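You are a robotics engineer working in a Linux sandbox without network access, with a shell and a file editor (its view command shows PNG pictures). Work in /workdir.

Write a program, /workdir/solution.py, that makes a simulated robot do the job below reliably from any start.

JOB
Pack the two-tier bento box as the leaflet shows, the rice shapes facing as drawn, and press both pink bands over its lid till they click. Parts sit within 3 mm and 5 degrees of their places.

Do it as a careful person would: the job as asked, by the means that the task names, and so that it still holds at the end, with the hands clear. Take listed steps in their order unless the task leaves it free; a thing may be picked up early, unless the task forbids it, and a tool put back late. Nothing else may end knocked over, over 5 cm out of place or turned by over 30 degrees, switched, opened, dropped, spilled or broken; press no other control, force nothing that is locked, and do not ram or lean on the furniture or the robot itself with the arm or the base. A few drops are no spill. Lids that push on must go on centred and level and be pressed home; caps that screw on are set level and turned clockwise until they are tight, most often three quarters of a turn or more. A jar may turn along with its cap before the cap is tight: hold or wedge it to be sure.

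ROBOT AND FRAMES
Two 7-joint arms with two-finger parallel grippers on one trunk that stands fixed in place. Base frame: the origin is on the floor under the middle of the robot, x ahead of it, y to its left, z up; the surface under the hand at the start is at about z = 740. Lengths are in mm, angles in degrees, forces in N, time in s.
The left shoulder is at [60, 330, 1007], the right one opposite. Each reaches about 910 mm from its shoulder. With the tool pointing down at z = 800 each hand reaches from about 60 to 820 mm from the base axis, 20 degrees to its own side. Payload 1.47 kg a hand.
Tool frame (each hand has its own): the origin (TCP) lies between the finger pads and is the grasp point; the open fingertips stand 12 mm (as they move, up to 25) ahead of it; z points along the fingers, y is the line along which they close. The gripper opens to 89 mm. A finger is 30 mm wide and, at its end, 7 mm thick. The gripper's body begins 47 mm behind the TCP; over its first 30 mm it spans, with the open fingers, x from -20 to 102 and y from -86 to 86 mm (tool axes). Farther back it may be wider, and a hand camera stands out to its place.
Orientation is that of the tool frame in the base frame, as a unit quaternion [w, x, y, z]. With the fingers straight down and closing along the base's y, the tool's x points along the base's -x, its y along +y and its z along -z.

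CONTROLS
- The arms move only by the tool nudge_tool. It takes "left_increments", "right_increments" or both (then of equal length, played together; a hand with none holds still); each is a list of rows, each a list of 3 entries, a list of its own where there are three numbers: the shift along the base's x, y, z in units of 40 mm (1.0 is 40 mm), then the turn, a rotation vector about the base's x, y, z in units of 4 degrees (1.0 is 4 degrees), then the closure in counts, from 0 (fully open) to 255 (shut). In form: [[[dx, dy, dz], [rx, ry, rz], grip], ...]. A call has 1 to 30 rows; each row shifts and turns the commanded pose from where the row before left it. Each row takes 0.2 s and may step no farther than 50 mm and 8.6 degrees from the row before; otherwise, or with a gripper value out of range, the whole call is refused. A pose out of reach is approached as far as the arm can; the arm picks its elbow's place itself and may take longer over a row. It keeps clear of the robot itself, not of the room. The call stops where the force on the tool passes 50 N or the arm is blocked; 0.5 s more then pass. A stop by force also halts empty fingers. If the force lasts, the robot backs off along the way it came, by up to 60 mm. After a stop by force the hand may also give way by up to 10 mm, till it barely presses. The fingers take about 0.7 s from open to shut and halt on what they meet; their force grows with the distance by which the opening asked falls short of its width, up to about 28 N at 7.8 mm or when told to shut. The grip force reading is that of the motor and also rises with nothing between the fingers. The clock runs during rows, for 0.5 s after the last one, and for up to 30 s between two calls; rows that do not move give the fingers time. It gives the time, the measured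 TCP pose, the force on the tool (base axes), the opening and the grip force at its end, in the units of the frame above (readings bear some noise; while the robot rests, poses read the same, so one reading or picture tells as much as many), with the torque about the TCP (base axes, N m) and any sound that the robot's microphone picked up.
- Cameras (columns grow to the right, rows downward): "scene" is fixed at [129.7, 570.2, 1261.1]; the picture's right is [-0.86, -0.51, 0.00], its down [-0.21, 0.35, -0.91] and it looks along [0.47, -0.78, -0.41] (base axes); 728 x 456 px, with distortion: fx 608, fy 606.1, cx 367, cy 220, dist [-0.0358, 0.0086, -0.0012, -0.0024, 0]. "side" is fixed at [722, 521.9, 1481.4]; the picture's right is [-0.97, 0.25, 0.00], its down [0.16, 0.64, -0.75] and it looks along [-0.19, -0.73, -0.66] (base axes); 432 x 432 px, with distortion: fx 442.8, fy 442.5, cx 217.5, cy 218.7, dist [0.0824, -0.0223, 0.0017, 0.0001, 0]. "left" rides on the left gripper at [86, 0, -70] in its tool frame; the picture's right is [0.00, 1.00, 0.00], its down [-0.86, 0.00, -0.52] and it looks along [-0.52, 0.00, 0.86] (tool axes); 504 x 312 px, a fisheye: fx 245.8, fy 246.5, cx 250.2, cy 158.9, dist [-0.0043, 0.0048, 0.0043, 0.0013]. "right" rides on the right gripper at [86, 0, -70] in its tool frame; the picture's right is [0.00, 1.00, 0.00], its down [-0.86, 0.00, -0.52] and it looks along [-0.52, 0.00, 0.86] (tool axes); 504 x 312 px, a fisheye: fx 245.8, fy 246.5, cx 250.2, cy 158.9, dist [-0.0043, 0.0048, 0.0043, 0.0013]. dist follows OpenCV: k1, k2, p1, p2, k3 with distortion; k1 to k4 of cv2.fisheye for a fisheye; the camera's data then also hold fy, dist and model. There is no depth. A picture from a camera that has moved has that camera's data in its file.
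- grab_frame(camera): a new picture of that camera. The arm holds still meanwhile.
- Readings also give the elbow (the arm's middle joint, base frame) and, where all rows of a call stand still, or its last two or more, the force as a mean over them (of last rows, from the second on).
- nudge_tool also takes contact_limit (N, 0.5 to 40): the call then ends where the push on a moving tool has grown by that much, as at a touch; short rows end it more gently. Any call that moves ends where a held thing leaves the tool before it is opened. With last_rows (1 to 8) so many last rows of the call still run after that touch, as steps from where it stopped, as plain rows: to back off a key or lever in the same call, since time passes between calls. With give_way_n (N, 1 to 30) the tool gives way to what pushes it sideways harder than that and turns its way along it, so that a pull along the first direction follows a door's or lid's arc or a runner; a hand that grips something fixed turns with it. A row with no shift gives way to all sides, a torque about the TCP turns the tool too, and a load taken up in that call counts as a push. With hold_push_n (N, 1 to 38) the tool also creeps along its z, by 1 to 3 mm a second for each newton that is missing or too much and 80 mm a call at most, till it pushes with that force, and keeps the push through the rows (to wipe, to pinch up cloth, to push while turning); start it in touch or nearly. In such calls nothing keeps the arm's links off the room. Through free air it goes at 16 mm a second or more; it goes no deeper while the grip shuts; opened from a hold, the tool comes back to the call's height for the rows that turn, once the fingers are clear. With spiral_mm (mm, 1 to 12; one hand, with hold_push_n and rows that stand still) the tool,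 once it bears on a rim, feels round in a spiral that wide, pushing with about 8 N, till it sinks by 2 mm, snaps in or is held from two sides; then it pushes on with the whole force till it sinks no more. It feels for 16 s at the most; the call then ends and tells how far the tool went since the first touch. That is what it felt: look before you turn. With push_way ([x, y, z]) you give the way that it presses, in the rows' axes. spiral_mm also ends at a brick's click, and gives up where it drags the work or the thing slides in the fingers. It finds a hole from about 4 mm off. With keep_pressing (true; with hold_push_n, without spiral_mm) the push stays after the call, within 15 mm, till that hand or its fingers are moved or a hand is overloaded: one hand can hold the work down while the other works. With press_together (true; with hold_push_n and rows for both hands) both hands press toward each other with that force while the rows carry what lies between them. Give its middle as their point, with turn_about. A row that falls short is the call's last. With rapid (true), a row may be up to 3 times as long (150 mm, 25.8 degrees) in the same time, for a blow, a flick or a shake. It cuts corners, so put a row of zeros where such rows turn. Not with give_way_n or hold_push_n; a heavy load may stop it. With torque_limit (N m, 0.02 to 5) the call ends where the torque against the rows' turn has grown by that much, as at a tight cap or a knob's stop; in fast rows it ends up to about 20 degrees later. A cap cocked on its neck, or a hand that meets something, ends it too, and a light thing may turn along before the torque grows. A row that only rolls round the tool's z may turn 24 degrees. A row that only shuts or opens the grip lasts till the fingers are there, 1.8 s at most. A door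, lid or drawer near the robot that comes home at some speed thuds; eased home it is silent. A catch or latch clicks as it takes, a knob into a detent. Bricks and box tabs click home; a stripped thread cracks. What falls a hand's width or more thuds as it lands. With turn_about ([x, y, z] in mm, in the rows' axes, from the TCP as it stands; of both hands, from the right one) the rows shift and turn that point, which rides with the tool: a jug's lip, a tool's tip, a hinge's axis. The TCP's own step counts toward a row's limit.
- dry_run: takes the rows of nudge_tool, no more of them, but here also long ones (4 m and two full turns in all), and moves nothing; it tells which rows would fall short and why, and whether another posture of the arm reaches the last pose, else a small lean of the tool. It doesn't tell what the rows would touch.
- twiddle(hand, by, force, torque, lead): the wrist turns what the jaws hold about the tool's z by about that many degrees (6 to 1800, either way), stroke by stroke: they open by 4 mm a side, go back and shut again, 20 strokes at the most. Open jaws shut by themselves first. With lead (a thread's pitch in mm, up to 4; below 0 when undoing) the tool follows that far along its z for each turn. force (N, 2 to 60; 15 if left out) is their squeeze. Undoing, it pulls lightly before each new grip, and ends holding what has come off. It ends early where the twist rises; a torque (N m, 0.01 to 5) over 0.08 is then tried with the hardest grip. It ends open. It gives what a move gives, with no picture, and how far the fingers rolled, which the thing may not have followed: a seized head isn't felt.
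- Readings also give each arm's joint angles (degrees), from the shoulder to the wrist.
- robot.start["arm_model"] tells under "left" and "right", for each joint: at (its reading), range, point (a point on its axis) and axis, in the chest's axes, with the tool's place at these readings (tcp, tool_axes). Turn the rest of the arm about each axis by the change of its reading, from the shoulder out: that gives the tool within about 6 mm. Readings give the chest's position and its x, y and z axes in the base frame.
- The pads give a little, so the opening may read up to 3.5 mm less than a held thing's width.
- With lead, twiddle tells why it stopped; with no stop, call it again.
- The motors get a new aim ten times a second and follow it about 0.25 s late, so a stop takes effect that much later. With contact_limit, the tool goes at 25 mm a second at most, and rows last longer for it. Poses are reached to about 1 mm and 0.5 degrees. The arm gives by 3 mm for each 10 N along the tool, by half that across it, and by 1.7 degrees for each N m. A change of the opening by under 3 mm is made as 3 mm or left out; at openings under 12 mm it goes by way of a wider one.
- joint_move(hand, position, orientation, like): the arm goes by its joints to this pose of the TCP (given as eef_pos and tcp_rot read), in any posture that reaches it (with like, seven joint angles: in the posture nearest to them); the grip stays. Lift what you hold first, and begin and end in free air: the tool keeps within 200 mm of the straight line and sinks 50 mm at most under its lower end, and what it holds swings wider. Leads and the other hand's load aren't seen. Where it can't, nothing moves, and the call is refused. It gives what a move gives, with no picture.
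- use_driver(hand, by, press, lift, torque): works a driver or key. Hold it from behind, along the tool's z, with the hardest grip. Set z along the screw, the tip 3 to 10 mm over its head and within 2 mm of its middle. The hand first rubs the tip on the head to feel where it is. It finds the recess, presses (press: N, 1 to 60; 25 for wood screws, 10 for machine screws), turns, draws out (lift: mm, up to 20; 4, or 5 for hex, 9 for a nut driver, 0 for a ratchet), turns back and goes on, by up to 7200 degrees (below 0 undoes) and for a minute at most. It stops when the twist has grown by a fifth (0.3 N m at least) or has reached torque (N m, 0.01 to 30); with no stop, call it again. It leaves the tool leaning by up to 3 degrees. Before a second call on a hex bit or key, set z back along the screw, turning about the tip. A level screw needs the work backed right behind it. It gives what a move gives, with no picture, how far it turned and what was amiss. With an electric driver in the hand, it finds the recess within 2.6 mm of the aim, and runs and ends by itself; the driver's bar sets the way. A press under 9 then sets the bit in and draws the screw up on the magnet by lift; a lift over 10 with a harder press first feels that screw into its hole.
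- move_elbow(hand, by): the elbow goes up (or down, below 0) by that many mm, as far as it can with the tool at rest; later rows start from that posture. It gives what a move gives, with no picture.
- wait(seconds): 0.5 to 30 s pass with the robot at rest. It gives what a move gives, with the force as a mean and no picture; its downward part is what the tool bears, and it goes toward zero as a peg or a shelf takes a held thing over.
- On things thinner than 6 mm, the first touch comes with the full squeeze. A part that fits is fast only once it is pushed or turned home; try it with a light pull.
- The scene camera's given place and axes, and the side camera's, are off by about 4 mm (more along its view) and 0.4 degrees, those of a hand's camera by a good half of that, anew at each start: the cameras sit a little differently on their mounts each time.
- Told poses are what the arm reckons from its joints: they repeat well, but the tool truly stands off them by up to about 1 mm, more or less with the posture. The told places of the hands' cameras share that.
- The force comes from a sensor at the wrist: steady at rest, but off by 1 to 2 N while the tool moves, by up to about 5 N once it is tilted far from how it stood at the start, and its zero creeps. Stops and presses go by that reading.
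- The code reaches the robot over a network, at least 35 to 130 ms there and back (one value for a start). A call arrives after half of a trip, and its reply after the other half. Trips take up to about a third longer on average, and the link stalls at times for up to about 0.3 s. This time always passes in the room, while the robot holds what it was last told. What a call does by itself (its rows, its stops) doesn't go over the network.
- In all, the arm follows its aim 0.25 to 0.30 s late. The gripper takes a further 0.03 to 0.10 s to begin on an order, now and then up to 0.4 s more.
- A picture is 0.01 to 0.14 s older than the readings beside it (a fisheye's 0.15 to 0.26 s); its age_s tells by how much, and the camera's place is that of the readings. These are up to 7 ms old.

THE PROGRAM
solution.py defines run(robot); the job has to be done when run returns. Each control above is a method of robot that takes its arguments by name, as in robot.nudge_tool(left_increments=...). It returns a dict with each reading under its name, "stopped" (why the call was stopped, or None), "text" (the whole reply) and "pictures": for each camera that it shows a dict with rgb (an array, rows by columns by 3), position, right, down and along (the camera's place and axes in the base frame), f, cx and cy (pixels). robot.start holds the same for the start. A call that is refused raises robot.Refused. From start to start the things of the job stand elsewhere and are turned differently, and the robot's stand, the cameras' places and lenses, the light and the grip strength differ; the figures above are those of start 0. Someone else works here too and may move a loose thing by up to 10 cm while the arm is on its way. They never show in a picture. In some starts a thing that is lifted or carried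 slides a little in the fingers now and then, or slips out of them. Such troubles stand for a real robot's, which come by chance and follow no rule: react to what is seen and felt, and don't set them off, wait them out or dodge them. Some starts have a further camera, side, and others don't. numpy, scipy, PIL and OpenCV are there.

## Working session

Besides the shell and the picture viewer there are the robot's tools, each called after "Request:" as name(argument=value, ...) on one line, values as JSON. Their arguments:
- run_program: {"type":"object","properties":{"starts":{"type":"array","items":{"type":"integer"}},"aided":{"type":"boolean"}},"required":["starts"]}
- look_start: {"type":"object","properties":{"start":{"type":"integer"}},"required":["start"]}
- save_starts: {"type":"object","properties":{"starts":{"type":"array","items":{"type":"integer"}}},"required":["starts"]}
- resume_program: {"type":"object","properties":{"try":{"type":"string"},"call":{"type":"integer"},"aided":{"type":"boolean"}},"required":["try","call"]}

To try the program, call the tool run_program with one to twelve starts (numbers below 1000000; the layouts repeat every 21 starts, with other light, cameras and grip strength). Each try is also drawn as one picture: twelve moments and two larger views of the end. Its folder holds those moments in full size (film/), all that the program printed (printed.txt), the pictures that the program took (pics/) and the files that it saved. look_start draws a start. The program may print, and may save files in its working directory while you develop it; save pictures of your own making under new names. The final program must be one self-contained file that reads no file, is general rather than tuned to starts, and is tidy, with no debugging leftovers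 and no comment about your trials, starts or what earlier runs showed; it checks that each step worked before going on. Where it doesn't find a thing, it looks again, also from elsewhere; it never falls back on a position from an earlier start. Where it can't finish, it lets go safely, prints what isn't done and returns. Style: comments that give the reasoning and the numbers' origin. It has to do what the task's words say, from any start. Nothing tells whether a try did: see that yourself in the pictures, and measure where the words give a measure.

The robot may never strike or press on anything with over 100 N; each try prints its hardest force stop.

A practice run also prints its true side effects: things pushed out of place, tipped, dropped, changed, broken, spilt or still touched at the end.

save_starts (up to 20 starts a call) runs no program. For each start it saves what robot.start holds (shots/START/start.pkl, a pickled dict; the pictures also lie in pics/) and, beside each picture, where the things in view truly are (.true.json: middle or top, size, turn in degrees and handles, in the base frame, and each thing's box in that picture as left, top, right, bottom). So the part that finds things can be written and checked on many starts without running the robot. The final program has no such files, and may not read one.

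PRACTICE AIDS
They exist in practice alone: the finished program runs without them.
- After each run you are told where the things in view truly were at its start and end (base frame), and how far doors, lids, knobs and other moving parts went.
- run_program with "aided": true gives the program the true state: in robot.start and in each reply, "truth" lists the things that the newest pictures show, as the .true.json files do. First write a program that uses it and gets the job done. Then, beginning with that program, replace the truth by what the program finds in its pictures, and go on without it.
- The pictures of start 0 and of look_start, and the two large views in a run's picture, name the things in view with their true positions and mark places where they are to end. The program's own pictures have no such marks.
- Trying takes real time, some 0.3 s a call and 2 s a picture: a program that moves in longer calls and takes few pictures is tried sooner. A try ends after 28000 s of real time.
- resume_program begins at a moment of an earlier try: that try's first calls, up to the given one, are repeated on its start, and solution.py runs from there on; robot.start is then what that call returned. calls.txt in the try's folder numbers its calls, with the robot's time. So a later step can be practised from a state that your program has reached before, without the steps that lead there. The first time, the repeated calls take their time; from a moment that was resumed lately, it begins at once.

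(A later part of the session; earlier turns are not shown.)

```bash
cd /workdir && sed -n 1,300p src/g_job.py
```

```text
# -------------------------------------------------------------------------------------- the job

# Pictures are aimed 10 degrees above the optical axis, where the fingers hide nothing.
SIGHT = turn(y=-21)[:3, 2]
# Points all over the part of the table that the hands reach.
SURVEY = {'left': [(430, 40), (520, 170), (740, 120), (650, -20)],
          'right': [(400, -420), (400, -180), (500, -330), (620, -200), (820, -230), (720, -330), (830, -440),
                    (620, -440)]}
# Both arms reach here from all sides, and the kit stands farther out.
WORKPLACE = (350, -40)
# A fit with less merit than this is not believed.
SURE = .16
# Parts may be 3 mm and 5 degrees off; measuring them takes up to 0.8 mm and 1.3 degrees of that.
ALLOWED, WANTED = np.array([3, 5]), np.array([2.2, 3.7])


class Job:
    def __init__(self, robot):
        self.world = World()
        self.hands = [Hand(side, robot, self.world) for side in ('left', 'right')]
        self.hands[0].other, self.hands[1].other = self.hands[::-1]
        self.hand = self.hands[1]
        # The box and all that is in it or on it.
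        self.stack = []
        # The part that each step has packed.
        self.done = {}
        self.errors = {}
        # The carry that was begun last.
        self.plan = Carry(self.hand, None, Jaws(OPEN, 0, 0, 0))

    # ------------------------------------------------------------------------------- looking

    def use(self, hand):
        """One hand works while the other rests."""
        hand.other.park()
        self.hand = hand

    def hand_costs(self):
        return [(hand, float(hand is not self.hand)) for hand in self.hands]

    def face(self, point, reach, slant=0, earlier=(), hands=None):
        """Brings a camera to see a point from some distance and slant, and from another side
        than the earlier pictures did; if from straight above, then turned another way."""
        for reach in reach + np.array([0, 35, 80, 150]):
            options, found = [], []
            for (hand, cost), yaw, lean in itertools.product(hands or self.hand_costs(), range(0, 360, 30),
                                                             (-30, -10, 5, 21, 50)):
                tool = turn(z=yaw) @ turn(y=lean) @ DOWN
                sight = tool[:3, :3] @ SIGHT
                cost += abs(angle_between(sight, -UP) - slant) / 12 + 4 * hidden(
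                    point[None], point - reach * sight, self.world.between(point))[0]
                for picture in earlier:
                    apart = (sight, point - picture.eye) if slant else (tool[:3, 1], picture.tool[:3, 1])
                    cost += max((50 if slant else 90) - angle_between(*apart), 0) / 8
                options.append((cost, hand, shift(*point - reach * sight) @ tool @ shift(*-MOUNT[:3, 3])))
            for cost, hand, tool in sorted(options, key=lambda option: option[0]):
                if found and cost > min(option[0] for option in found):
                    break
                posture = hand.gap(tool) >= MARGIN and hand.posture(tool)
                if posture:
                    found.append((cost + posture[1], hand, tool))
            for _, hand, tool in sorted(found, key=lambda option: option[0])[:3]:
                self.use(hand)
                if hand.route(tool):
                    return hand.travel(tool)
        raise Setback('no camera gets there')

    def picture_of(self, *view):
        self.face(*view)
        return self.hand.look()

    def pictures_of(self, count, point, reach, slant=0, earlier=(), hands=None):
        """The earlier pictures and so many new ones."""
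        pictures = list(earlier)
        for _ in range(count):
            pictures.append(self.picture_of(point, reach, slant, pictures, hands))
        return pictures

    def survey(self):
        """Finds the room's bounds and every part of the kit."""
        world, right, pictures = self.world, self.hands[1], []
        world.reset()
        right.go(shift(y=max(-300 - right.tool[1, 3], 0)) @ right.aim)
        right.settle()
        for hand in self.hands:
            frames = []
            for x, y in SURVEY[hand.side]:
                self.face(np.array([x, y, TABLE]), 300, 15, hands=[(hand, 0)])
                frames.append(hand.frame())
            hand.mount, hand.white = find_mount(frames), find_white(frames)
            pictures += [Picture(frame, hand.mount, hand.white) for frame in frames]
        world.find_wall(pictures)
        world.find_leaflets(pictures)
        for kinds in KIT:
            found = world.search(kinds, pictures)
            if len(found) < len(kinds):
                pictures += self.sweep()
                found = world.search(kinds, pictures)
            if len(found) < len(kinds) and kinds != ['tray']:
                raise Setback(f'a part is missing ({" or ".join(set(kinds))})')
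            world.things += found
            world.mark_left()
        world.add_rack(pictures)
        world.find_left(pictures)
        world.floor = TABLE

    def sweep(self):
        """New pictures of the whole table, from elsewhere."""
        return [self.picture_of(np.array([x + 30, y, TABLE]), 270, 30) for aims in SURVEY.values() for x, y in aims]

    def leads(self, thing):
        """Where a thing may be: where it was, round each place where it may have left the hand
        or been moved to, and at last anywhere on the table."""
        was = thing.pose
        if not thing.missing:
            yield was
        for x, y in [pose[:2, 3] for pose in thing.traces[:2] + [was]]:
            pictures = self.pictures_of(3, np.array([x, y, TABLE]), 300, 15)
            yield from self.world.search_again(thing, pictures, (x, y), 150)
        yield from self.world.search_again(thing, self.sweep(), was[:2, 3], 1000)

    def locate(self, thing):
        """Measures a loose thing from near by."""
        world, reach, was = self.world, 150 + thing.shape.radius, thing.pose
        for thing.pose in self.leads(thing):
            near = []
            # What does not plainly stand is also looked at from lower down.
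            for slant in (25, 42):
                near = self.pictures_of(2, thing.middle, reach, slant, near)
                result = max(world.explain(thing, near, *thing.middle[:2], yaw_of(thing.pose)),
                             world.refine(thing, thing.pose, near), key=credit)
                if result.merit < .5 * SURE or result.merit > 1.5 * SURE and tilt_of(result.pose) < 50:
                    break
            if result.merit > .8 * SURE:
                thing.steady = bool(thing.pictures) and distance(thing.pose, result.pose) < 3
                thing.pose, thing.pictures, thing.missing, thing.traces = result.pose, near, False, []
                if thing.fallen and thing.kind in SLICES and self.is_reversed(thing, was):
                    thing.pose = thing.pose @ thing.shape.upside_down
                return world.mark_left()
            thing.pose = was
        raise Setback(f'the {thing.kind} is not to be seen')

    def is_reversed(self, thing, was):
        """Whether what was fitted as a slice's top is its foot. One that lies is taken to point as
        it was laid. A top has a dot or a spiral, which gives rings of over 2, while a plain foot
        gives about 1. A heart's foot only shows two thirds of the top's roughness, so it is compared
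        with the other heart, through the same camera."""
        if tilt_of(thing.pose) > 50:
            return thing.pose[:3, 2] @ was[:3, 2] < 0

        def rate(measure, which, count):
            top, hands = which.pose @ shift(z=which.shape.height), list(zip(self.hands, (20, 0)))
            return np.mean([measure(picture, top) for picture in self.pictures_of(count, top[:3, 3], 115, hands=hands)])

        if thing.kind != 'heart':
            return rate(rings, thing, 1) < 1.5
        twin, = (other for other in self.world.of('heart') if other is not thing)
        return rate(roughness, thing, 3) < .8 * rate(roughness, twin, 3)

    def measure_stack(self, holder, picture):
        """Fits the holder in a picture, and all that is packed goes with it. Returns whether it
        was where it had been."""
        result = fit(holder, holder.pose, [picture], self.world.things, STANDING, (8, 5, 3, 2, 2), picture)
        found = result.merit > .7 * SURE and result.all_round
        motion = (result.pose if found else self.find_stack(holder)) @ inverse(holder.pose)
        for thing in self.stack:
            thing.pose = motion @ thing.pose
        return found

    def find_stack(self, holder):
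        """Looks down from higher up, keeping whatever the hand holds as it hangs."""
        hand, pictures = self.hand, []
        x, y = holder.pose[:2, 3]
        upright = turn(*rotation_between(np.eye(4), hand.tool))
        for aside in ((0, 0), (0, 90), (0, -90), (80, 0)):
            tool = shift(x + aside[0], y + aside[1], holder.skin[2][2] + 190) @ upright
            if hand.route(tool):
                hand.travel(tool)
                pictures.append(hand.look())
        loose = [thing for thing in self.world.things if thing not in self.stack and thing is not hand.load]
        grid = cells((x - 210, x + 210), (y - 210, y + 210))
        red = section(grid, holder.pose[2, 3] + holder.shape.section, pictures, lambda p: p.share('red'), loose)
        # Whoever moved the box is taken not to have turned it round.
        starts = [shift(x, y, holder.pose[2, 3]) @ turn(z=wrap(yaw - yaw_of(holder.pose), 180) + yaw_of(holder.pose))
                  for _, x, y, yaw in spots(holder.shape, grid, *red, 3)]
        best = max((fit(holder, start, pictures, loose, STANDING, (12, 9, 6, 4, 2, 2)) for start in starts),
                   key=lambda result: result.merit, default=Fit(None))
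        if best.merit < .5 * SURE:
            raise Setback('the box is not to be seen')
        return best.pose

    # ------------------------------------------------------------------------------ carrying

    def loose(self):
        return [thing for thing in self.world.of(*GRASPS) if thing not in self.stack]

    def take(self, plan):
        hand, thing, jaws, world = plan.hand, plan.thing, plan.jaws, self.world
        thing.tried.append(plan)
        self.use(hand)
        hand.open(jaws.wide)
        tool = thing.pose @ inverse(plan.held)
        hand.travel(backed_off(tool, HOVER), then=tool)
        picture = hand.look()
        freedom = FREE if 5 < tilt_of(thing.pose) < 50 else NEARLY_STANDING
        result = fit(thing, thing.pose, thing.pictures + [picture], world.things, freedom, anchor=picture)
        here = fit(thing, result.pose, [picture], world.things, STANDING, (3, 2), picture)
        seen = max(here.edges, here.merit) > .14 and (here.all_round or thing.kind not in ('box', 'tier', 'lid'))
        if not (seen and distance(here.pose, thing.pose) < 9 or thing.steady):
            raise Setback(f'the {thing.kind} has moved')
        thing.pose, thing.pictures, self.plan, plan.origin = result.pose, [], plan, result.pose
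        tool = thing.pose @ inverse(plan.held)
        hand.go(backed_off(tool, 25))
        if 0 < jaws.wide - jaws.width < 3:
            # With so little to spare, one finger comes down first, 3 mm outside, and pushes the
            # thing on by 2 mm. All the play is then left for the other finger.
            first_tip, pushed = carry(tool, np.array([0, jaws.wide / 2, 12])), shift(*-3 * tool[:2, 1])
            rocked = shift(z=.5) @ about(first_tip, turn(*5 * np.cross(UP, tool[:3, 1]))) @ tool
            hand.go(inverse(pushed) @ shift(z=10) @ rocked)
            hand.move(inverse(pushed) @ rocked, 3, contact_limit=4)
            hand.move(pushed @ rocked, 2, contact_limit=6)
            thing.pose, tool = pushed @ thing.pose, pushed @ tool
        # In a tight place the fingers may brush something on the last millimetres.
        hand.move(tool, 5, contact_limit=5)
        if distance(hand.tool, tool) > 2.5:
            raise Setback(f'something is in the way at the {thing.kind}')
        hand.grasp(thing, jaws, plan.held)
        hand.go(shift(z=10) @ hand.aim, 5)
        hand.go(shift(z=HOVER - 10) @ hand.aim)
        thing.tried = []

    def check_load(self):
        """A part that slips out over its place is taken to have fallen into it, until it is inspected.
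        A slice is not, since it may have turned over."""
        thing, step = self.hand.load, self.plan.step
        if thing and self.hand.lost_load():
            self.hand.load, thing.fallen, thing.unseated = None, True, thing.kind in FEEL
            thing.traces = [thing.traces[0] if len(thing.traces) > 1 else thing.pose]
            if step and thing.kind not in SLICES and np.linalg.norm((thing.traces[0] - self.place_of(step))[:2, 3]) < 15:
                self.note_packed(step, thing)
            else:
                thing.pose, thing.missing = self.world.set_down(thing, thing.traces[0])[-1], True
            self.hand.open(self.plan.jaws.loose)
            raise Setback(f'the {thing.kind} has slipped out')

    def let_go(self):
        hand = self.hand
        hand.release(self.plan.jaws.loose)
        # A finger that held a band by a leg has the bar over it.
        if self.plan.thing.kind == 'band' and tilt_of(hand.aim @ DOWN) > 30:
            hand.go(hand.aim @ shift(z=-30), 5)
        hand.go(backed_off(hand.aim, 15), 5)
        hand.go(backed_off(hand.aim, HOVER - 15))

    def stands(self, thing, near, yaws=range(0, 360, 45)):
        """Poses for letting a thing go on clear parts of the table, with their costs. Food rights
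        itself from a tilt of 15 degrees, which spares the hand that much of a steep lean. One grasp
        turns a thing by a quarter at most, and by less in a tight or far place, so it may have to be
        laid down on the way, at a cost of 100 for each quarter turn that is left."""
        tilts = [(np.eye(4), 0)]
        if tilt_of(thing.pose) > 50:
            tilts += [(side, 100) for side in thing.shape.sides]
        if thing.kind in FOOD:
            tilts += [(turn(x=15) @ tilt, cost + 2 + cost / 50) for tilt, cost in tilts]
            tilts += [(turn(*lean), 2) for lean in ((0, 15), (0, -15), (-15, 0))]
        if tilt_of(thing.pose) > 130:
            tilts.append((OVER, 200))
        places = self.world.clear_places(thing, near, turn(z=yaws[0]))
        level = TABLE + (1 if thing.kind in FOOD else -.5)
        return [(shift(x, y, level - carry(tilt, thing.shape.corners)[:, 2].min()) @ turn(z=yaw) @ tilt, cost + more)
                for tilt, more in tilts for x, y, cost in places for yaw in yaws]

    def put_down(self, goal):
        hand, thing = self.hand, self.hand.load
        self.plan.offers += 1
        hand.travel(shift(z=30) @ goal @ inverse(hand.held), then=goal @ inverse(hand.held))
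        self.check_load()
        hand.move(goal @ inverse(hand.held), 4, contact_limit=4)
        self.let_go()
        thing.pose = self.world.at_rest(thing, thing.pose)

    def resume_carry(self):
        """After a setback, what was being set aside goes on to its place. What has twice failed to
        get anywhere may have shifted in the jaws, so it is put back and taken otherwise."""
        plan = self.plan
        if self.hand.load and plan.offers >= 2:
            plan.thing.tried = [plan]
            self.put_down(plan.origin)
        elif self.hand.load and plan.step is None:
            self.put_down(plan.goal)

    def set_aside(self, thing, goals, packed=()):
        """Carries a thing to one of its stands, if possible to one from which the next grasp gets it
        on: nearer to upright, or to one of the packed poses. Returns whether there was a way."""
        plans = []
        while goals and len(plans) < 6 and (plan := plan_carry(self.hand_costs(), thing, goals, False)):
            goal, cost = goals[plan.choice]
            there, lies = Thing(thing.kind, self.world.at_rest(thing, goal)), tilt_of(goal) > 50
```

```bash
cd /workdir && sed -n 300,600p src/g_job.py
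```

```text
            there, lies = Thing(thing.kind, self.world.at_rest(thing, goal)), tilt_of(goal) > 50
            onward = [other for other in goals if other[1] < cost - 50] if lies else packed
            with self.world.without([thing]):
                if not onward or plan_carry(self.hand_costs(), there, onward, not lies):
                    plans.insert(0, plan)
                    break
            # What lies has to point another way; what stands needs another place.
            plans.append(plan)
            goals = [other for other in goals
                     if (angle_between(other[0][:3, 2], goal[:3, 2]) if lies else distance(other[0], goal)) > 30]
        if plans:
            self.take(plans[0])
            self.put_down(plans[0].goal)
        return bool(plans)

    def make_room(self, thing, goals, packing):
        """Sets aside the neighbour that is most in the way of taking a thing."""
        near = [other for other in self.loose() if other is not thing and other.kind != 'divider'
                and distance(other.pose, thing.pose) < other.shape.radius + 150]
        with self.world.without(near):
            plan = near and plan_carry(self.hand_costs(), thing, goals, packing)
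        if not plan:
            return False
        tool = thing.pose @ inverse(plan.held)
        fixed = [other for other in self.world.things if other not in near]

        def gap(other):
            with self.world.without(fixed + [third for third in near if third is not other]):
                return min(plan.hand.gap(backed_off(tool, by), plan.jaws.wide) for by in (0, 30))

        other = min(near, key=gap)
        self.locate(other)
        return self.set_aside(other, self.stands(other, (other.middle + 120 * unit(other.middle - thing.middle))[:2]))

    def recover(self):
        """Brings the hand back into free air after a setback, with its load if it still has it."""
        hand = self.hand
        hand.call('wait', seconds=.5)
        hand.aim = hand.tool
        ways_out = itertools.takewhile(hand.is_near, [backed_off(hand.tool, by) for by in range(20, 121, 20)])
        hand.move(max([hand.tool, *ways_out], key=hand.gap), 7)
        self.check_load()

    def persist(self, action, *arguments):
        """Has several goes at something."""
        for attempt in range(10):
            try:
                if attempt:
                    self.recover()
                return action(*arguments)
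            except Setback as setback:
                reason = setback
        raise reason

    # ------------------------------------------------------------------------------- packing

    def bring_box(self):
        """Where the box stands at first, only one arm may reach it, and tall parts are near."""
        box, = self.world.of('box')
        self.resume_carry()
        while distance(box.pose, shift(*WORKPLACE, TABLE)) > 30:
            self.locate(box)
            stands = self.stands(box, WORKPLACE, (-90, 90))
            if self.set_aside(box, stands):
                break
            if not self.make_room(box, stands, False):
                raise Setback('no hand can take the box')
        # The leaflet's front is the side that faces the robot.
        box.pose = box.pose @ turn(z=180 * (yaw_of(box.pose) > 0))
        self.stack = [box]
        self.measure_stack(box, self.picture_of(box.middle, 220))

    def fetch(self, step, holder):
        """Gets a part into a hand in such a way that it can be packed. Where its place allows no
        such grip, food is first stood elsewhere; for other parts room is made."""
        thing = min((thing for thing in self.loose() if thing.kind == step.kind),
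                    key=lambda thing: (thing.passed_over, not thing.fallen, distance(thing.pose, holder.pose)))
        goals, aside = [(holder.pose @ pose, 0) for pose in releases(step)], holder.middle[:2] + (60, -200)
        for _ in range(5):
            self.locate(thing)
            upright, off = tilt_of(thing.pose) < 5, inverse(self.place_of(step)) @ thing.pose
            # What has fallen near to its place only has to be slid there.
            if (upright and thing.kind in FOOD and (np.abs(off[:3, 3]) < (15, 20, 3)).all()
                    and abs(wrap(yaw_of(off), thing.shape.repeat or 1)) < WANTED[1] - 1):
                self.note_packed(step, thing)
                thing.pose = thing.pose @ off
                return None
            direct = thing.kind not in FOOD or (upright and len(thing.tried) < 2)
            if direct and (plan := plan_carry(self.hand_costs(), thing, goals, True)):
                plan.step, plan.release = step, inverse(holder.pose) @ plan.goal
                return self.take(plan)
            if upright and thing.kind not in FOOD and self.make_room(thing, goals, True):
                continue
            stands = self.stands(thing, aside)
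            if not (self.set_aside(thing, stands, goals) or self.make_room(thing, stands, False)):
                # Food that fell against a wall of the holder is slid to where the fingers fit.
                x, y, _ = carry(inverse(holder.pose), thing.middle)
                if thing.kind not in FOOD or abs(x) > 83 or abs(y) > 44:
                    break
                own = abs(x - step.place[0]) < 28
                self.drag(thing, holder.pose @ shift(57 * round(x / 57), .5 * own * step.place[1]))
        thing.passed_over += 1
        raise Setback(f'no hand can take the {step.kind}')

    def vantage(self, holder, over):
        """The pose near to one over the holder from which the holder is measured best."""
        hand, best = self.hand, (np.inf, over)
        load = Thing(hand.load.kind, hand.load.pose)
        for x, y, z in itertools.product((0, -35, -70, 35), (0, -50, 50), (0, 30)):
            tool = shift(*(turn(z=yaw_of(over @ DOWN)) @ DOWN)[:3, :3] @ (x, y, -z)) @ over
            load.pose = tool @ hand.held
            view = View(hand.lens, tool, hand.opening, hand.mount)
            cost = uncertainty(holder, view, self.stack + [load]) + np.linalg.norm((x, y, z)) / 250
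            if cost < best[0] and hand.gap(tool) >= MARGIN and hand.posture(tool):
                best = cost, tool
        return best[1]

    def insert(self, step, holder):
        hand, thing, release, food = self.hand, self.hand.load, self.plan.release, step.kind in FOOD
        rise = max(part.skin[2][2] for part in self.stack) + 18 - (holder.pose @ release)[2, 3]
        for _ in range(3):
            hand.travel(self.vantage(holder, shift(z=rise) @ holder.pose @ release @ inverse(hand.held)))
            if self.measure_stack(holder, hand.look()):
                break
        self.check_load()
        tool = holder.pose @ release @ inverse(hand.held)
        self.plan.offers += 1
        # With a ball the fingers fill the compartment. They pass the rim 8 mm before the divider's
        # top, so coming in at a slant gives them more room at both.
        aside = holder.pose[:2, 0] * 4 * (step.kind in BALLS)
        hand.go(shift(*aside, rise) @ tool)
        hand.go(shift(*aside, rise - 12) @ tool, 6)
        # Hard parts are pressed lightly onto their seats. Food may touch down a little early.
        stopped = hand.move(shift(z=-3 * (not food)) @ tool, 4, contact_limit=4 if food else 5)
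        self.check_load()
        # A part may have slid down by some 6 mm in the jaws, and the tier and the lid stand as much
        # too high if they miss their seat. Which it was is felt later.
        high = hand.tool[2, 3] - tool[2, 3]
        if 'left the tool' in (stopped or '') or high > (9 if food else 14):
            raise Setback(f'the {step.kind} does not go in')
        thing.unseated |= not hand.press() if step.kind == 'band' else high > 2.5 and not food
        self.note_packed(step, thing)
        self.let_go()

    def place_of(self, step):
        return self.world.of(step.holder)[0].pose @ shift(*step.place)

    def note_packed(self, step, thing):
        thing.pose, self.done[step] = self.place_of(step), thing
        self.stack.append(thing)
        if step.kind == 'divider':
            self.world.of(step.holder)[0].riders.append(thing)
        if step.kind == 'cup':
            thing.shape = PACKED_CUP

    def unpack(self, step, holder):
        thing = self.done.pop(step)
        self.stack.remove(thing)
        thing.shape = SHAPES[thing.kind]
        if thing in holder.riders:
            holder.riders.remove(thing)

    def point_at(self, thing, spot):
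        """Brings the shut fingertips over a spot on a thing, and returns their pose on it."""
        tools = [spot @ turn(z=yaw) @ DOWN @ shift(aside, 0, -tip_ahead(0))
                 for aside in (0, -7, 7) for yaw in range(0, 360, 90)]
        tool = min(tools, key=lambda tool: difficulty(self.hand, tool, 0, 0, thing, 1) + distance(tool, tools[0]))
        self.hand.open(0)
        self.hand.travel(shift(z=HOVER) @ tool, then=tool)
        return tool

    def press_home(self, thing):
        """Feels whether a part is down on its seat. A band is pressed on till it clicks."""
        for point in FEEL[thing.kind]:
            hand, tool = self.hand, self.point_at(thing, thing.pose @ shift(*point))
            hand.move(shift(z=-3) @ tool, 4, contact_limit=4)
            thing.unseated = hand.tool[2, 3] - tool[2, 3] > 3 or thing.kind == 'band' and not hand.press()
            hand.go(shift(z=HOVER) @ tool)
            if thing.unseated:
                break
        return not thing.unseated

    def inspect(self, step, holder):
        """Measures a packed part and its holder in the same picture, so that the arm's error drops
        out. Returns how far it is from its place in mm and degrees, or None if it is not there.
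        Glare may mislead, so a part counts as misplaced only on the median of three pictures."""
        thing, pictures, offs = self.done[step], [], []
        # The tier and the lid hide what they stand on, and cannot sit aside on it.
        covers = step.kind in ('tier', 'lid')
        for _ in range(3):
            pictures.append(self.picture_of(carry(thing.pose, thing.shape.height * UP), 125 + thing.shape.radius,
                                            0, pictures))
            if self.measure_stack(thing if covers else holder, pictures[-1]) and covers:
                return np.zeros(2)
            if step.kind in BALLS:
                pose = ball_in_cup(thing, pictures[-1])
            else:
                result = fit(thing, thing.pose, pictures[-1:], self.stack, STANDING, (8, 5, 3, 2, 2), pictures[-1])
                pose = result.pose if result.merit > (1.2 if thing.fallen else .6) * SURE else None
            if pose is not None:
                off = inverse(self.place_of(step)) @ pose
                offs.append((*off[:2, 3], wrap(yaw_of(off), thing.shape.repeat or 1e-6)))
                x, y, yaw = np.median(offs, 0)
                error = np.array([np.hypot(x, y), abs(yaw)])
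                thing.pose, thing.pictures = self.place_of(step) @ shift(x, y) @ turn(z=yaw), pictures
                if (error < WANTED * (1 if len(offs) > 1 else .7)).all():
                    break
        return error if offs else None

    def drag(self, thing, goal):
        """Slides food with the shut fingertips on its top. Food and arm give by 0.8 mm a newton
        together, so 2.5 mm deep is a push of 3 N. Into a cup the fingertips fit with 1.5 mm of play."""
        hand, way = self.hand, (carry(goal, thing.shape.middle) - thing.middle) * (1, 1, 0)
        depth, play = (4.5, 1.5) if thing.kind == 'cup' and tilt_of(thing.pose) < 50 else (2.5, 0)
        tool = self.point_at(thing, shift(*thing.middle[:2], thing.skin[2][2] - depth) @ turn(z=yaw_of(goal)))
        hand.go(shift(z=8) @ tool)
        hand.move(tool, 2, contact_limit=5)
        hand.move(shift(*way + play * unit(way)) @ hand.aim, 1, contact_limit=5)
        hand.go(shift(z=10) @ hand.aim, 3)
        hand.go(shift(z=HOVER) @ hand.aim)
        hand.open(OPEN)
        thing.pose, thing.pictures = shift(*way[:2]) @ thing.pose, []

    def pack(self, step):
        """Sees to it that a step's part is in its place, correcting it up to three times."""
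        holder, = self.world.of(step.holder)
        for correction in range(4):
            self.resume_carry()
            if step not in self.done and not self.hand.load:
                self.fetch(step, holder)
            if step not in self.done:
                self.insert(step, holder)
            thing, error = self.done[step], self.inspect(step, holder)
            ball = next((part for part in self.stack if part.kind in BALLS and distance(part.pose, thing.pose) < 15), None)
            # A band that has clicked is home, and a cup is there if its ball is.
            sure = step.kind == 'band' and self.plan.hand.clicked or step.kind == 'cup' and ball and error is None
            near = error is not None and (correction == 3 or (error < WANTED).all())
            if sure or near and (not thing.unseated or self.press_home(thing)):
                self.errors[step] = error
                return
            if error is None:
                self.unpack(step, holder)
                thing.missing = thing.fallen = True
                break
            if ball:
                self.drag(ball, shift(*(self.place_of(step) - thing.pose)[:2, 3]) @ ball.pose)
            elif step.kind in FOOD and error[1] < WANTED[1]:
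                self.drag(thing, self.place_of(step))
            else:
                self.unpack(step, holder)
                self.fetch(step, holder)
        raise Setback(f'the {step.kind} is not in its place')

    def finish(self):
        """Stands back whatever is still held and takes both hands away."""
        if self.hand.load:
            self.put_down(self.plan.origin)
        for hand in self.hand, self.hand.other:
            hand.park()


def run(robot):
    job = Job(robot)
    try:
        job.persist(job.survey)
        job.persist(job.bring_box)
        for i, step in enumerate(STEPS):
            # Later parts may have pushed earlier ones, so all are seen to before they are covered.
            if step.kind in ('tier', 'lid'):
                for earlier in STEPS[:i - 1]:
                    if earlier.holder == step.holder and earlier.kind in FOOD:
                        job.persist(job.pack, earlier)
            job.persist(job.pack, step)
    except Setback as setback:
        print(f'Giving up: {setback}.')
    try:
        job.persist(job.finish)
    except Setback as setback:
        print(f'The hands are not clear: {setback}.')
    missing = [step.kind for step in STEPS if step not in job.done]
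    doubtful = [step.kind for step in job.done if job.errors.get(step) is None or (job.errors[step] > ALLOWED).any()]
    if missing:
        print(f'Not packed: {", ".join(missing)}.')
    if doubtful:
        print(f'Packed, but perhaps not within 3 mm and 5 degrees: {", ".join(doubtful)}.')
```

```bash
cd /workdir && cat src/d_world.py
```

```text
# ------------------------------------------------------------------------------ finding things

CELL = 2.0
# In this order, so that what is large and plain is known before what could be mistaken for it.
KIT = (['tray'], ['box', 'tier'], ['lid'], ['band'] * 2, ['divider'] * 4, ['roll'] * 2, ['pot'], ['heart'] * 2,
       ['triangle', 'fish cake'], ['cup'] * 2, ['tomato'], ['meatball'])
# Kinds of much the same colour.
ALIKE = (['box', 'tier', 'lid', 'tomato'], ['band', 'heart'], ['triangle', 'fish cake'], ['roll', 'rack'],
         ['cup', 'meatball'])


def cells(x_range, y_range):
    return np.stack(np.meshgrid(np.arange(*x_range, CELL), np.arange(*y_range, CELL), indexing='ij'), -1)


def section(grid, heights, pictures, image_of, known=()):
    """The mean of what the pictures show at a layer of points, and its weight. Inside a part all
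    pictures agree on its colour. Pixels that show known things are left out."""
    points = np.dstack([grid, np.broadcast_to(heights, grid.shape[:2])]).astype(np.float32)
    total = weight = np.zeros(grid.shape[:2])
    for picture in pictures:
        mask = picture.clear.copy()
        for thing in known:
            floor = thing.kind in ('box', 'tier', 'tray')
            for piece in thing.shape.solids[floor:5]:
                picture.paint(mask, carry(thing.pose, piece), 0, 2)
        pixels = picture.pixels(points)
        steep = sample(mask, pixels) * unit(points - picture.eye)[..., 2] ** 2
        total, weight = total + steep * sample(image_of(picture), pixels), weight + steep
    return total / (weight + 1e-6), ramp(weight, 0, 1)


def stencils(shape, pose):
    """A turned shape's section from above, and a ring round it."""
    size = int(np.hypot(shape.radius, shape.height / 2) / CELL) + 8
    inside = np.zeros((2 * size + 1, 2 * size + 1), np.uint8)
    for colour, piece in shape.looks:
        if colour == shape.looks[0][0] and (piece[:, 2].max() >= shape.section or tilt_of(pose) > 50):
            corners = (carry(pose, piece - shape.middle)[:, 1::-1] / CELL + size) * 16
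            cv2.fillConvexPoly(inside, cv2.convexHull(np.round(corners).astype(np.int32)), 1, shift=4)
    away = ndimage.distance_transform_edt(1 - inside) * CELL
    return inside.astype(np.float32), ((away > 4) & (away < 13)).astype(np.float32)


def spots(shape, grid, share, weight, count, side=None):
    """The best places and turns in a section for a shape that stands, or lies on a side:
    (contrast, x, y, yaw)."""
    yaws = np.arange(0, (shape.repeat or 1) if side is None else 360, min(30, 400 / shape.radius))
    both, contrasts = np.dstack([share * weight, weight]).astype(np.float32), []
    for yaw in yaws:
        inside, ring = (cv2.filter2D(both, -1, s / s.sum(), borderType=cv2.BORDER_CONSTANT)
                        for s in stencils(shape, turn(z=yaw) if side is None else turn(z=yaw) @ side))
        contrasts.append(inside[..., 0] / (.7 * inside[..., 1] + .3) - ring[..., 0] / (ring[..., 1] + .05))
    contrast = np.max(contrasts, 0)
    i, j = np.nonzero((contrast >= ndimage.maximum_filter(contrast, 11)) & (contrast > .04))
    return [(contrast[i[k], j[k]], *grid[i[k], j[k]], yaws[np.argmax([c[i[k], j[k]] for c in contrasts])])
            for k in np.argsort(-contrast[i, j])[:count]]


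def step_in(profile, width):
    """The index at which a profile rises most."""
    return np.argmax(np.convolve(np.pad(profile, width, 'edge'), np.repeat([1, -1], width), 'valid'))


def warmth(picture):
    """Wood is much redder than it is blue, wall and paper are not."""
    return ramp(np.log((picture.rgb[..., 0] + 8) / (picture.rgb[..., 2] + 8)), .05, .35).astype(np.float32)


def credit(result):
    """A thing is taken to lean or to lie only if that fits clearly better."""
    return (result.merit * result.outlined) ** .5 * np.interp(tilt_of(result.pose), (0, 18, 50), (1, .95, .9))


def sides(thing):
    """The sides that a thing may lie on. Food may have tumbled before the job began."""
    if not thing.fallen:
        return list(thing.shape.sides) * (thing.kind in FOOD)
    return list(thing.shape.sides) + [OVER] * (thing.kind in ('cup', 'pot'))


def nearest(pictures, point, count):
    pictures = [picture for picture in pictures if picture.shows(point)]
    return sorted(pictures, key=lambda picture: np.linalg.norm(picture.eye - point))[:count]


class World:
    def __init__(self):
        self.reset()

    def reset(self):
        # Until the table has been surveyed, the hands keep well over it and well off the wall.
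        self.wall, self.floor, self.left = -460.0, TABLE + 140, -np.inf
        self.things, self.sill = [Thing('leaflets', shift(850, -600, TABLE))], Thing('sill', shift(y=self.wall))

    def of(self, *kinds):
        return [thing for thing in self.things if thing.kind in kinds]

    @contextmanager
    def without(self, things):
        everything, self.things = self.things, [thing for thing in self.things if thing not in things]
        try:
            yield
        finally:
            self.things = everything

    def area(self):
        return (270, 990), (self.wall, self.left if self.floor == TABLE else 330)

    def mark_left(self):
        """Wherever parts of the kit stand, the hands have to go."""
        self.left = max([self.left] + [thing.skin[2][1] + 12 for thing in self.things[1:]])

    def between(self, point):
        """The things that might hide a point, without the one that it lies in."""
        return [thing for thing in self.things if 20 < np.linalg.norm(thing.middle - point) < 200]

    def ground(self, xy, without=None):
        """The height of what a thing would stand on there."""
        xy = np.asarray(xy, float)[..., :2]
        height = np.full(xy.shape[:-1], TABLE)
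        for thing in self.of('tray', 'rack', 'box', 'tier'):
            if thing is not without:
                floor = thing.shape.bounds[0, 1]
                inside = (np.abs((xy - thing.pose[:2, 3]) @ thing.pose[:2, :2]) < floor[:2]).all(-1)
                height = np.where(inside, np.maximum(height, thing.pose[2, 3] + floor[2]), height)
        return height

    def perch(self, thing, points):
        """By how much a thing's points have to be raised to lie on top of all that is under them."""
        low, high = points[:, :2].min(0) - 3, points[:, :2].max(0) + 3
        tops = np.full(((high - low) // 3 + 1).astype(int), TABLE)
        for other in self.things:
            under, first, last = other.skin
            if other is not thing and (first[:2] < high).all() and (last[:2] > low).all():
                under = under[((under[:, :2] > low) & (under[:, :2] < high)).all(1)]
                np.maximum.at(tops, tuple(((under[:, :2] - low) // 3).astype(int).T), under[:, 2])
        return (tops[tuple(((points[:, :2] - low) // 3).astype(int).T)] - points[:, 2]).max()

    def leaflet_gap(self, x, y, z):
        front, right = self.things[0].pose[:2, 3]
        return np.maximum(.866 * (front - x) + .5 * (z - TABLE), np.maximum(right - y, z - 1005))

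    def room_gap(self, points):
        """How far points stay from the table, the wall and its window sill, the leaflets' plane
        and the robot's trunk."""
        x, y, z = np.moveaxis(points, -1, 0)
        _, low, high = self.sill.skin
        sill = np.linalg.norm(points - np.clip(points, low, high), axis=-1)
        sill, leaflets = np.where(sill > 0, sill, -10), self.leaflet_gap(x, y, z)
        trunk = np.hypot(np.maximum(x - 20, 0), np.maximum(np.abs(y) - 150, 0)) - 90
        # The nearest of the other people's things have a low foot, and their handle in its middle.
        foreign = np.maximum(self.left + 14 * (z > TABLE + 30) - y, z - TABLE - 115)
        return np.minimum.reduce([z - self.floor, y - self.wall, sill, leaflets, foreign,
                                  np.where(z < 1150, trunk, np.inf)])

    def gap(self, pose, boxes, ignore, limit):
        """How far boxes at a pose stay from the room and the things, up to a limit."""
        corners = carry(pose, box_corners(boxes))
        gap = min(limit, self.room_gap(corners).min())
        low, high = corners.min(1) - limit, corners.max(1) + limit
        for thing in self.things + [self.sill]:
            points, first, last = thing.skin
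            near = ((low < last) & (high > first)).all(1)
            if thing not in ignore and near.any():
                points = points[((points > low[near].min(0)) & (points < high[near].max(0))).all(1)]
                points = carry(inverse(pose), points)[:, None]
                outside = np.maximum(boxes[near, 0] - points, points - boxes[near, 1])
                gaps = np.linalg.norm(np.maximum(outside, 0), axis=2) + np.minimum(outside.max(2), 0)
                gap = gaps.min(initial=gap)
        return gap

    def find_wall(self, pictures):
        """The wall on the right stands 17 mm behind the edge of the wood."""
        grid = cells((330, 800), (-720, -380))
        wood, weight = section(grid, TABLE, pictures, warmth)
        wood = (wood * weight).sum(0) / (weight.sum(0) + 1)
        self.wall = grid[0, step_in(np.maximum.accumulate(wood), 6), 1] - CELL / 2 - 17
        self.sill.pose = shift(y=self.wall)

    def find_leaflets(self, pictures):
        grid = cells((800, 980), (self.wall + 37, self.wall + 577))
        paper, _ = section(grid, TABLE + 3, pictures, lambda picture: np.log(picture.rgb[..., 2] + 8))
        front = step_in(np.median(paper[:, 100:], 1), 3)
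        # Its end is the first rise that lasts for 60 mm: pale food is shorter, and farther on
        # the tier may hide a piece of it.
        foot = ndimage.grey_opening(np.median(paper[front:front + 5], 0), 30)
        right = step_in(np.maximum.accumulate(foot), 6)
        self.things[0].pose = shift(*grid[front, right] - CELL, TABLE)

    def find_left(self, pictures):
        """Left of the kit stand other people's things, gaily coloured and up to 110 mm high."""
        grid = cells((450, 830), (self.left, self.left + 200))
        gay, weight = section(grid, TABLE + 8, pictures, lambda picture: np.maximum.reduce(
            [picture.share(colour) for colour in ('green', 'yellow', 'pink', 'blue')]), self.things)
        self.left = grid[0, (ndimage.uniform_filter(gay * weight, 5) > .5).any(0).argmax(), 1]

    def add_rack(self, pictures):
        """The dividers stand in a row in a rack, 8 mm over the table."""
        dividers = self.of('divider')
        middle = np.mean([divider.pose[:2, 3] for divider in dividers], 0)
        self.things.append(Thing('rack', shift(*middle, TABLE) @ turn(z=yaw_of(dividers[0].pose))))
        for divider in dividers:
            divider.pose = self.explain(divider, pictures, *divider.pose[:2, 3], yaw_of(divider.pose)).pose

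    def clear_places(self, thing, near, rotation):
        """Three places on the table with room round them for a thing: (x, y, cost)."""
        grid = np.mgrid[300:741:20, self.wall + 140:self.left - 90:20].reshape(2, -1).T
        others = cKDTree(np.vstack([other.skin[0][::5, :2] for other in self.things if other is not thing]))
        outline = carry(rotation, thing.shape.skin[::len(thing.shape.skin) // 60])[:, :2]
        room = others.query(grid[:, None] + outline, distance_upper_bound=100)[0].min(1)
        # Fingers need 65 mm round a part; a band is so tall that it would meet the knuckles too.
        wanted = 95 if thing.kind == 'band' else 65
        cost, places = np.maximum(wanted - room, 0) / 8 + np.linalg.norm(grid - near, axis=1) / 80, []
        # Close under a shoulder the arm is folded up too tightly to lean the hand.
        cost += sum(np.maximum(320 - np.linalg.norm(grid - at[:2], axis=1), 0) for at in SHOULDER.values()) / 10
        for _ in range(3):
            places.append((*grid[cost.argmin()], cost.min()))
            cost[np.linalg.norm(grid - places[-1][:2], axis=1) < 70] = np.inf
        return places

    def set_down(self, thing, pose):
        """The pose raised or lowered until the thing rests on the ground; by the tray's edge
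        that may be either of two heights. What has fallen may also rest on other things."""
        low = carry(pose, thing.shape.corners)[:, 2].min()
        around = carry(pose, thing.shape.middle)[:2] + [(0, 0), (12, 0), (-12, 0), (0, 12), (0, -12)]
        rises = list(np.unique(self.ground(around, thing)) - low)
        # Astride the box, a band hangs 8 mm over the table.
        if thing.fallen and thing.kind == 'band':
            rises.append(TABLE + 8 - low)
        if thing.fallen and (perch := self.perch(thing, carry(pose, thing.shape.skin))) not in rises:
            rises.append(perch)
        return [shift(z=rise) @ pose for rise in rises]

    def at_rest(self, thing, pose):
        """The pose into which a thing sinks when it is let go: onto the side that is lowest."""
        shape = thing.shape
        ways = itertools.product([np.eye(4), *shape.sides, OVER], shape.symmetries)
        side, symmetry = min(ways, key=lambda way: round(tilt_of(pose @ way[1] @ way[0].T)))
        level = turn(z=yaw_of(pose @ symmetry @ side.T)) @ side
        return self.set_down(thing, shift(*carry(pose, shape.middle)) @ level @ shift(*-shape.middle))[0]

    def refine(self, thing, start, pictures, anchor=None, reaches=(6, 4, 2.5, 2, 2)):
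        """Fits a thing from a start. A divider may lean by 18 degrees in the rack's wide slots.
        Food may lean from the table onto the tray's edge, so it is tried with a free tilt too; a
        small tilt is put down to the fit."""
        if thing.kind == 'divider' and tilt_of(start) < 50:
            top = shift(*carry(start, 25 * UP)) @ turn(z=yaw_of(start))
            return max((fit(thing, pose, pictures, self.things, STANDING, reaches, anchor) for lean in (0, -18, 18)
                        for pose in self.set_down(thing, top @ turn(y=lean) @ shift(z=-25))), key=credit)
        if thing.kind not in FOOD or thing.kind in BALLS or tilt_of(start) > 50:
            return fit(thing, start, pictures, self.things, STANDING, reaches, anchor)
        free = fit(thing, start, pictures, self.things, FREE, reaches, anchor)
        upright = shift(*carry(free.pose, thing.shape.middle)) @ turn(z=yaw_of(free.pose))
        standing = max((fit(thing, pose, pictures, self.things, STANDING, reaches[1:], anchor)
                        for pose in self.set_down(thing, upright @ shift(*-thing.shape.middle))),
                       key=lambda result: result.merit)
        around, lowest = carry(free.pose, thing.shape.corners * 1.6), carry(free.pose, thing.shape.corners)[:, 2].min()
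        propped = np.ptp(self.ground(around)) > 0 and abs(lowest - TABLE) < 4.5
        return free if propped and 8 < tilt_of(free.pose) < 45 and free.merit > 1.05 * standing.merit else standing

    def explain(self, thing, pictures, x, y, yaw):
        """The best fit for a thing at a spot: standing, lying or, if it fell among others, askew."""
        shape = thing.shape
        standing = [turn(z=yaw + more) for more in range(0, shape.repeat * (thing.kind in FOOD) or 1, 40)]
        lying = [turn(z=yaw + more) @ side for more in range(0, 360, 30) for side in sides(thing)]
        pictures = nearest(pictures, np.array([x, y, TABLE + shape.section]), 8)

        def best(turns, count):
            rough = [fit(thing, start, pictures[:3], self.things, ROUGH, (9, 6, 3, 2)) for t in turns
                     for start in self.set_down(thing, shift(x, y) @ t @ shift(*-shape.middle))]
            return sorted(rough, key=lambda result: -result.merit)[:count]

        roughs = best(standing, 3) + best(lying, 1 + 2 * thing.fallen)
        level = max((self.refine(thing, start, pictures) for rough in roughs
                     for start in self.set_down(thing, rough.pose)), key=credit)
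        if not thing.fallen or self.gap(shift(z=12) @ level.pose, shape.bounds, (thing,), 10) >= 10:
            return level
        askew = max((fit(thing, rough.pose, pictures, self.things, FREE, (12, 9, 9, 6, 4, 2.5, 2, 2))
                     for rough in roughs), key=lambda result: result.merit)
        return askew if askew.merit > 1.2 * level.merit else level

    def sightings(self, kind, pictures, area, count, fallen=False):
        """What looks like a thing of a kind in an area (x and y ranges) and is not known yet,
        the likeliest first. The leaflet's drawings of the parts seem to lie behind it."""
        shape, grid, places, found = SHAPES[kind], cells(*area), [], []
        floors = [self.ground(grid) if kind in FOOD or fallen and kind == 'divider' else TABLE]
        known = self.things
        if fallen:
            # It may lie on a rim or on the lid, or in front of things that are of another colour.
            floors += [TABLE + 45, TABLE + 90]
            known = [thing for thing in known if any({kind, thing.kind} <= set(alike) for alike in ALIKE + ([kind],))]
        # Food that lies looks much like food that stands; a divider or a band does not.
        for side, floor in itertools.product([None] + list(shape.sides[:fallen and kind not in FOOD]), floors):
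            heights = floor + (shape.section if side is None else np.ptp(carry(side, shape.corners)[:, 2]))
            share, weight = section(grid, heights, pictures, lambda p: p.share(shape.looks[0][0]), known)
            share *= self.leaflet_gap(*grid.transpose(2, 0, 1), heights) > 0
            places += spots(shape, grid, share, weight, count, side)
        places = sorted(places, reverse=True)[:count]
        for contrast, x, y, yaw in places:
            if contrast > .45 * places[0][0]:
                thing = Thing(kind, shift(x, y, TABLE))
                thing.fallen = fallen
                best = self.explain(thing, pictures, x, y, yaw)
                # Other people's things on the left include some that look much like food.
                thing.pose, thing.score = best.pose, best.merit * (.4 if kind in FOOD and y > self.left else 1)
                taken = any(np.linalg.norm(other.middle - thing.middle) < 16 and other.kind not in ('tray', 'rack')
                            and .75 < other.shape.radius / shape.radius < 1.33 for other in self.things)
                if thing.score > .04 and self.leaflet_gap(*thing.middle) > 0 and not taken:
                    found.append(thing)
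        return sorted(found, key=lambda thing: -thing.score)

    def search(self, kinds, pictures):
        """Kinds that share a colour are searched for together: the best sharing out of the spots wins."""
        options = {kind: [None] + self.sightings(kind, pictures, self.area(), len(kinds) + 3) for kind in set(kinds)}
        choices = ([thing for thing in choice if thing] for choice in itertools.product(*map(options.get, kinds)))
        return max((choice for choice in choices
                    if all(np.linalg.norm(a.middle - b.middle) > 22 for a, b in itertools.combinations(choice, 2))),
                   key=lambda choice: sum(thing.score for thing in choice))

    def search_again(self, thing, pictures, place, within):
        """The likeliest poses, round a place, of a thing that is no longer where it was."""
        area = [(max(low, min(at, high) - within), min(high, max(at, low) + within))
                for (low, high), at in zip(self.area(), place)]
        with self.without([thing]):
            return [sighting.pose for sighting in self.sightings(thing.kind, pictures, area, 4, thing.fallen)[:2]]
```

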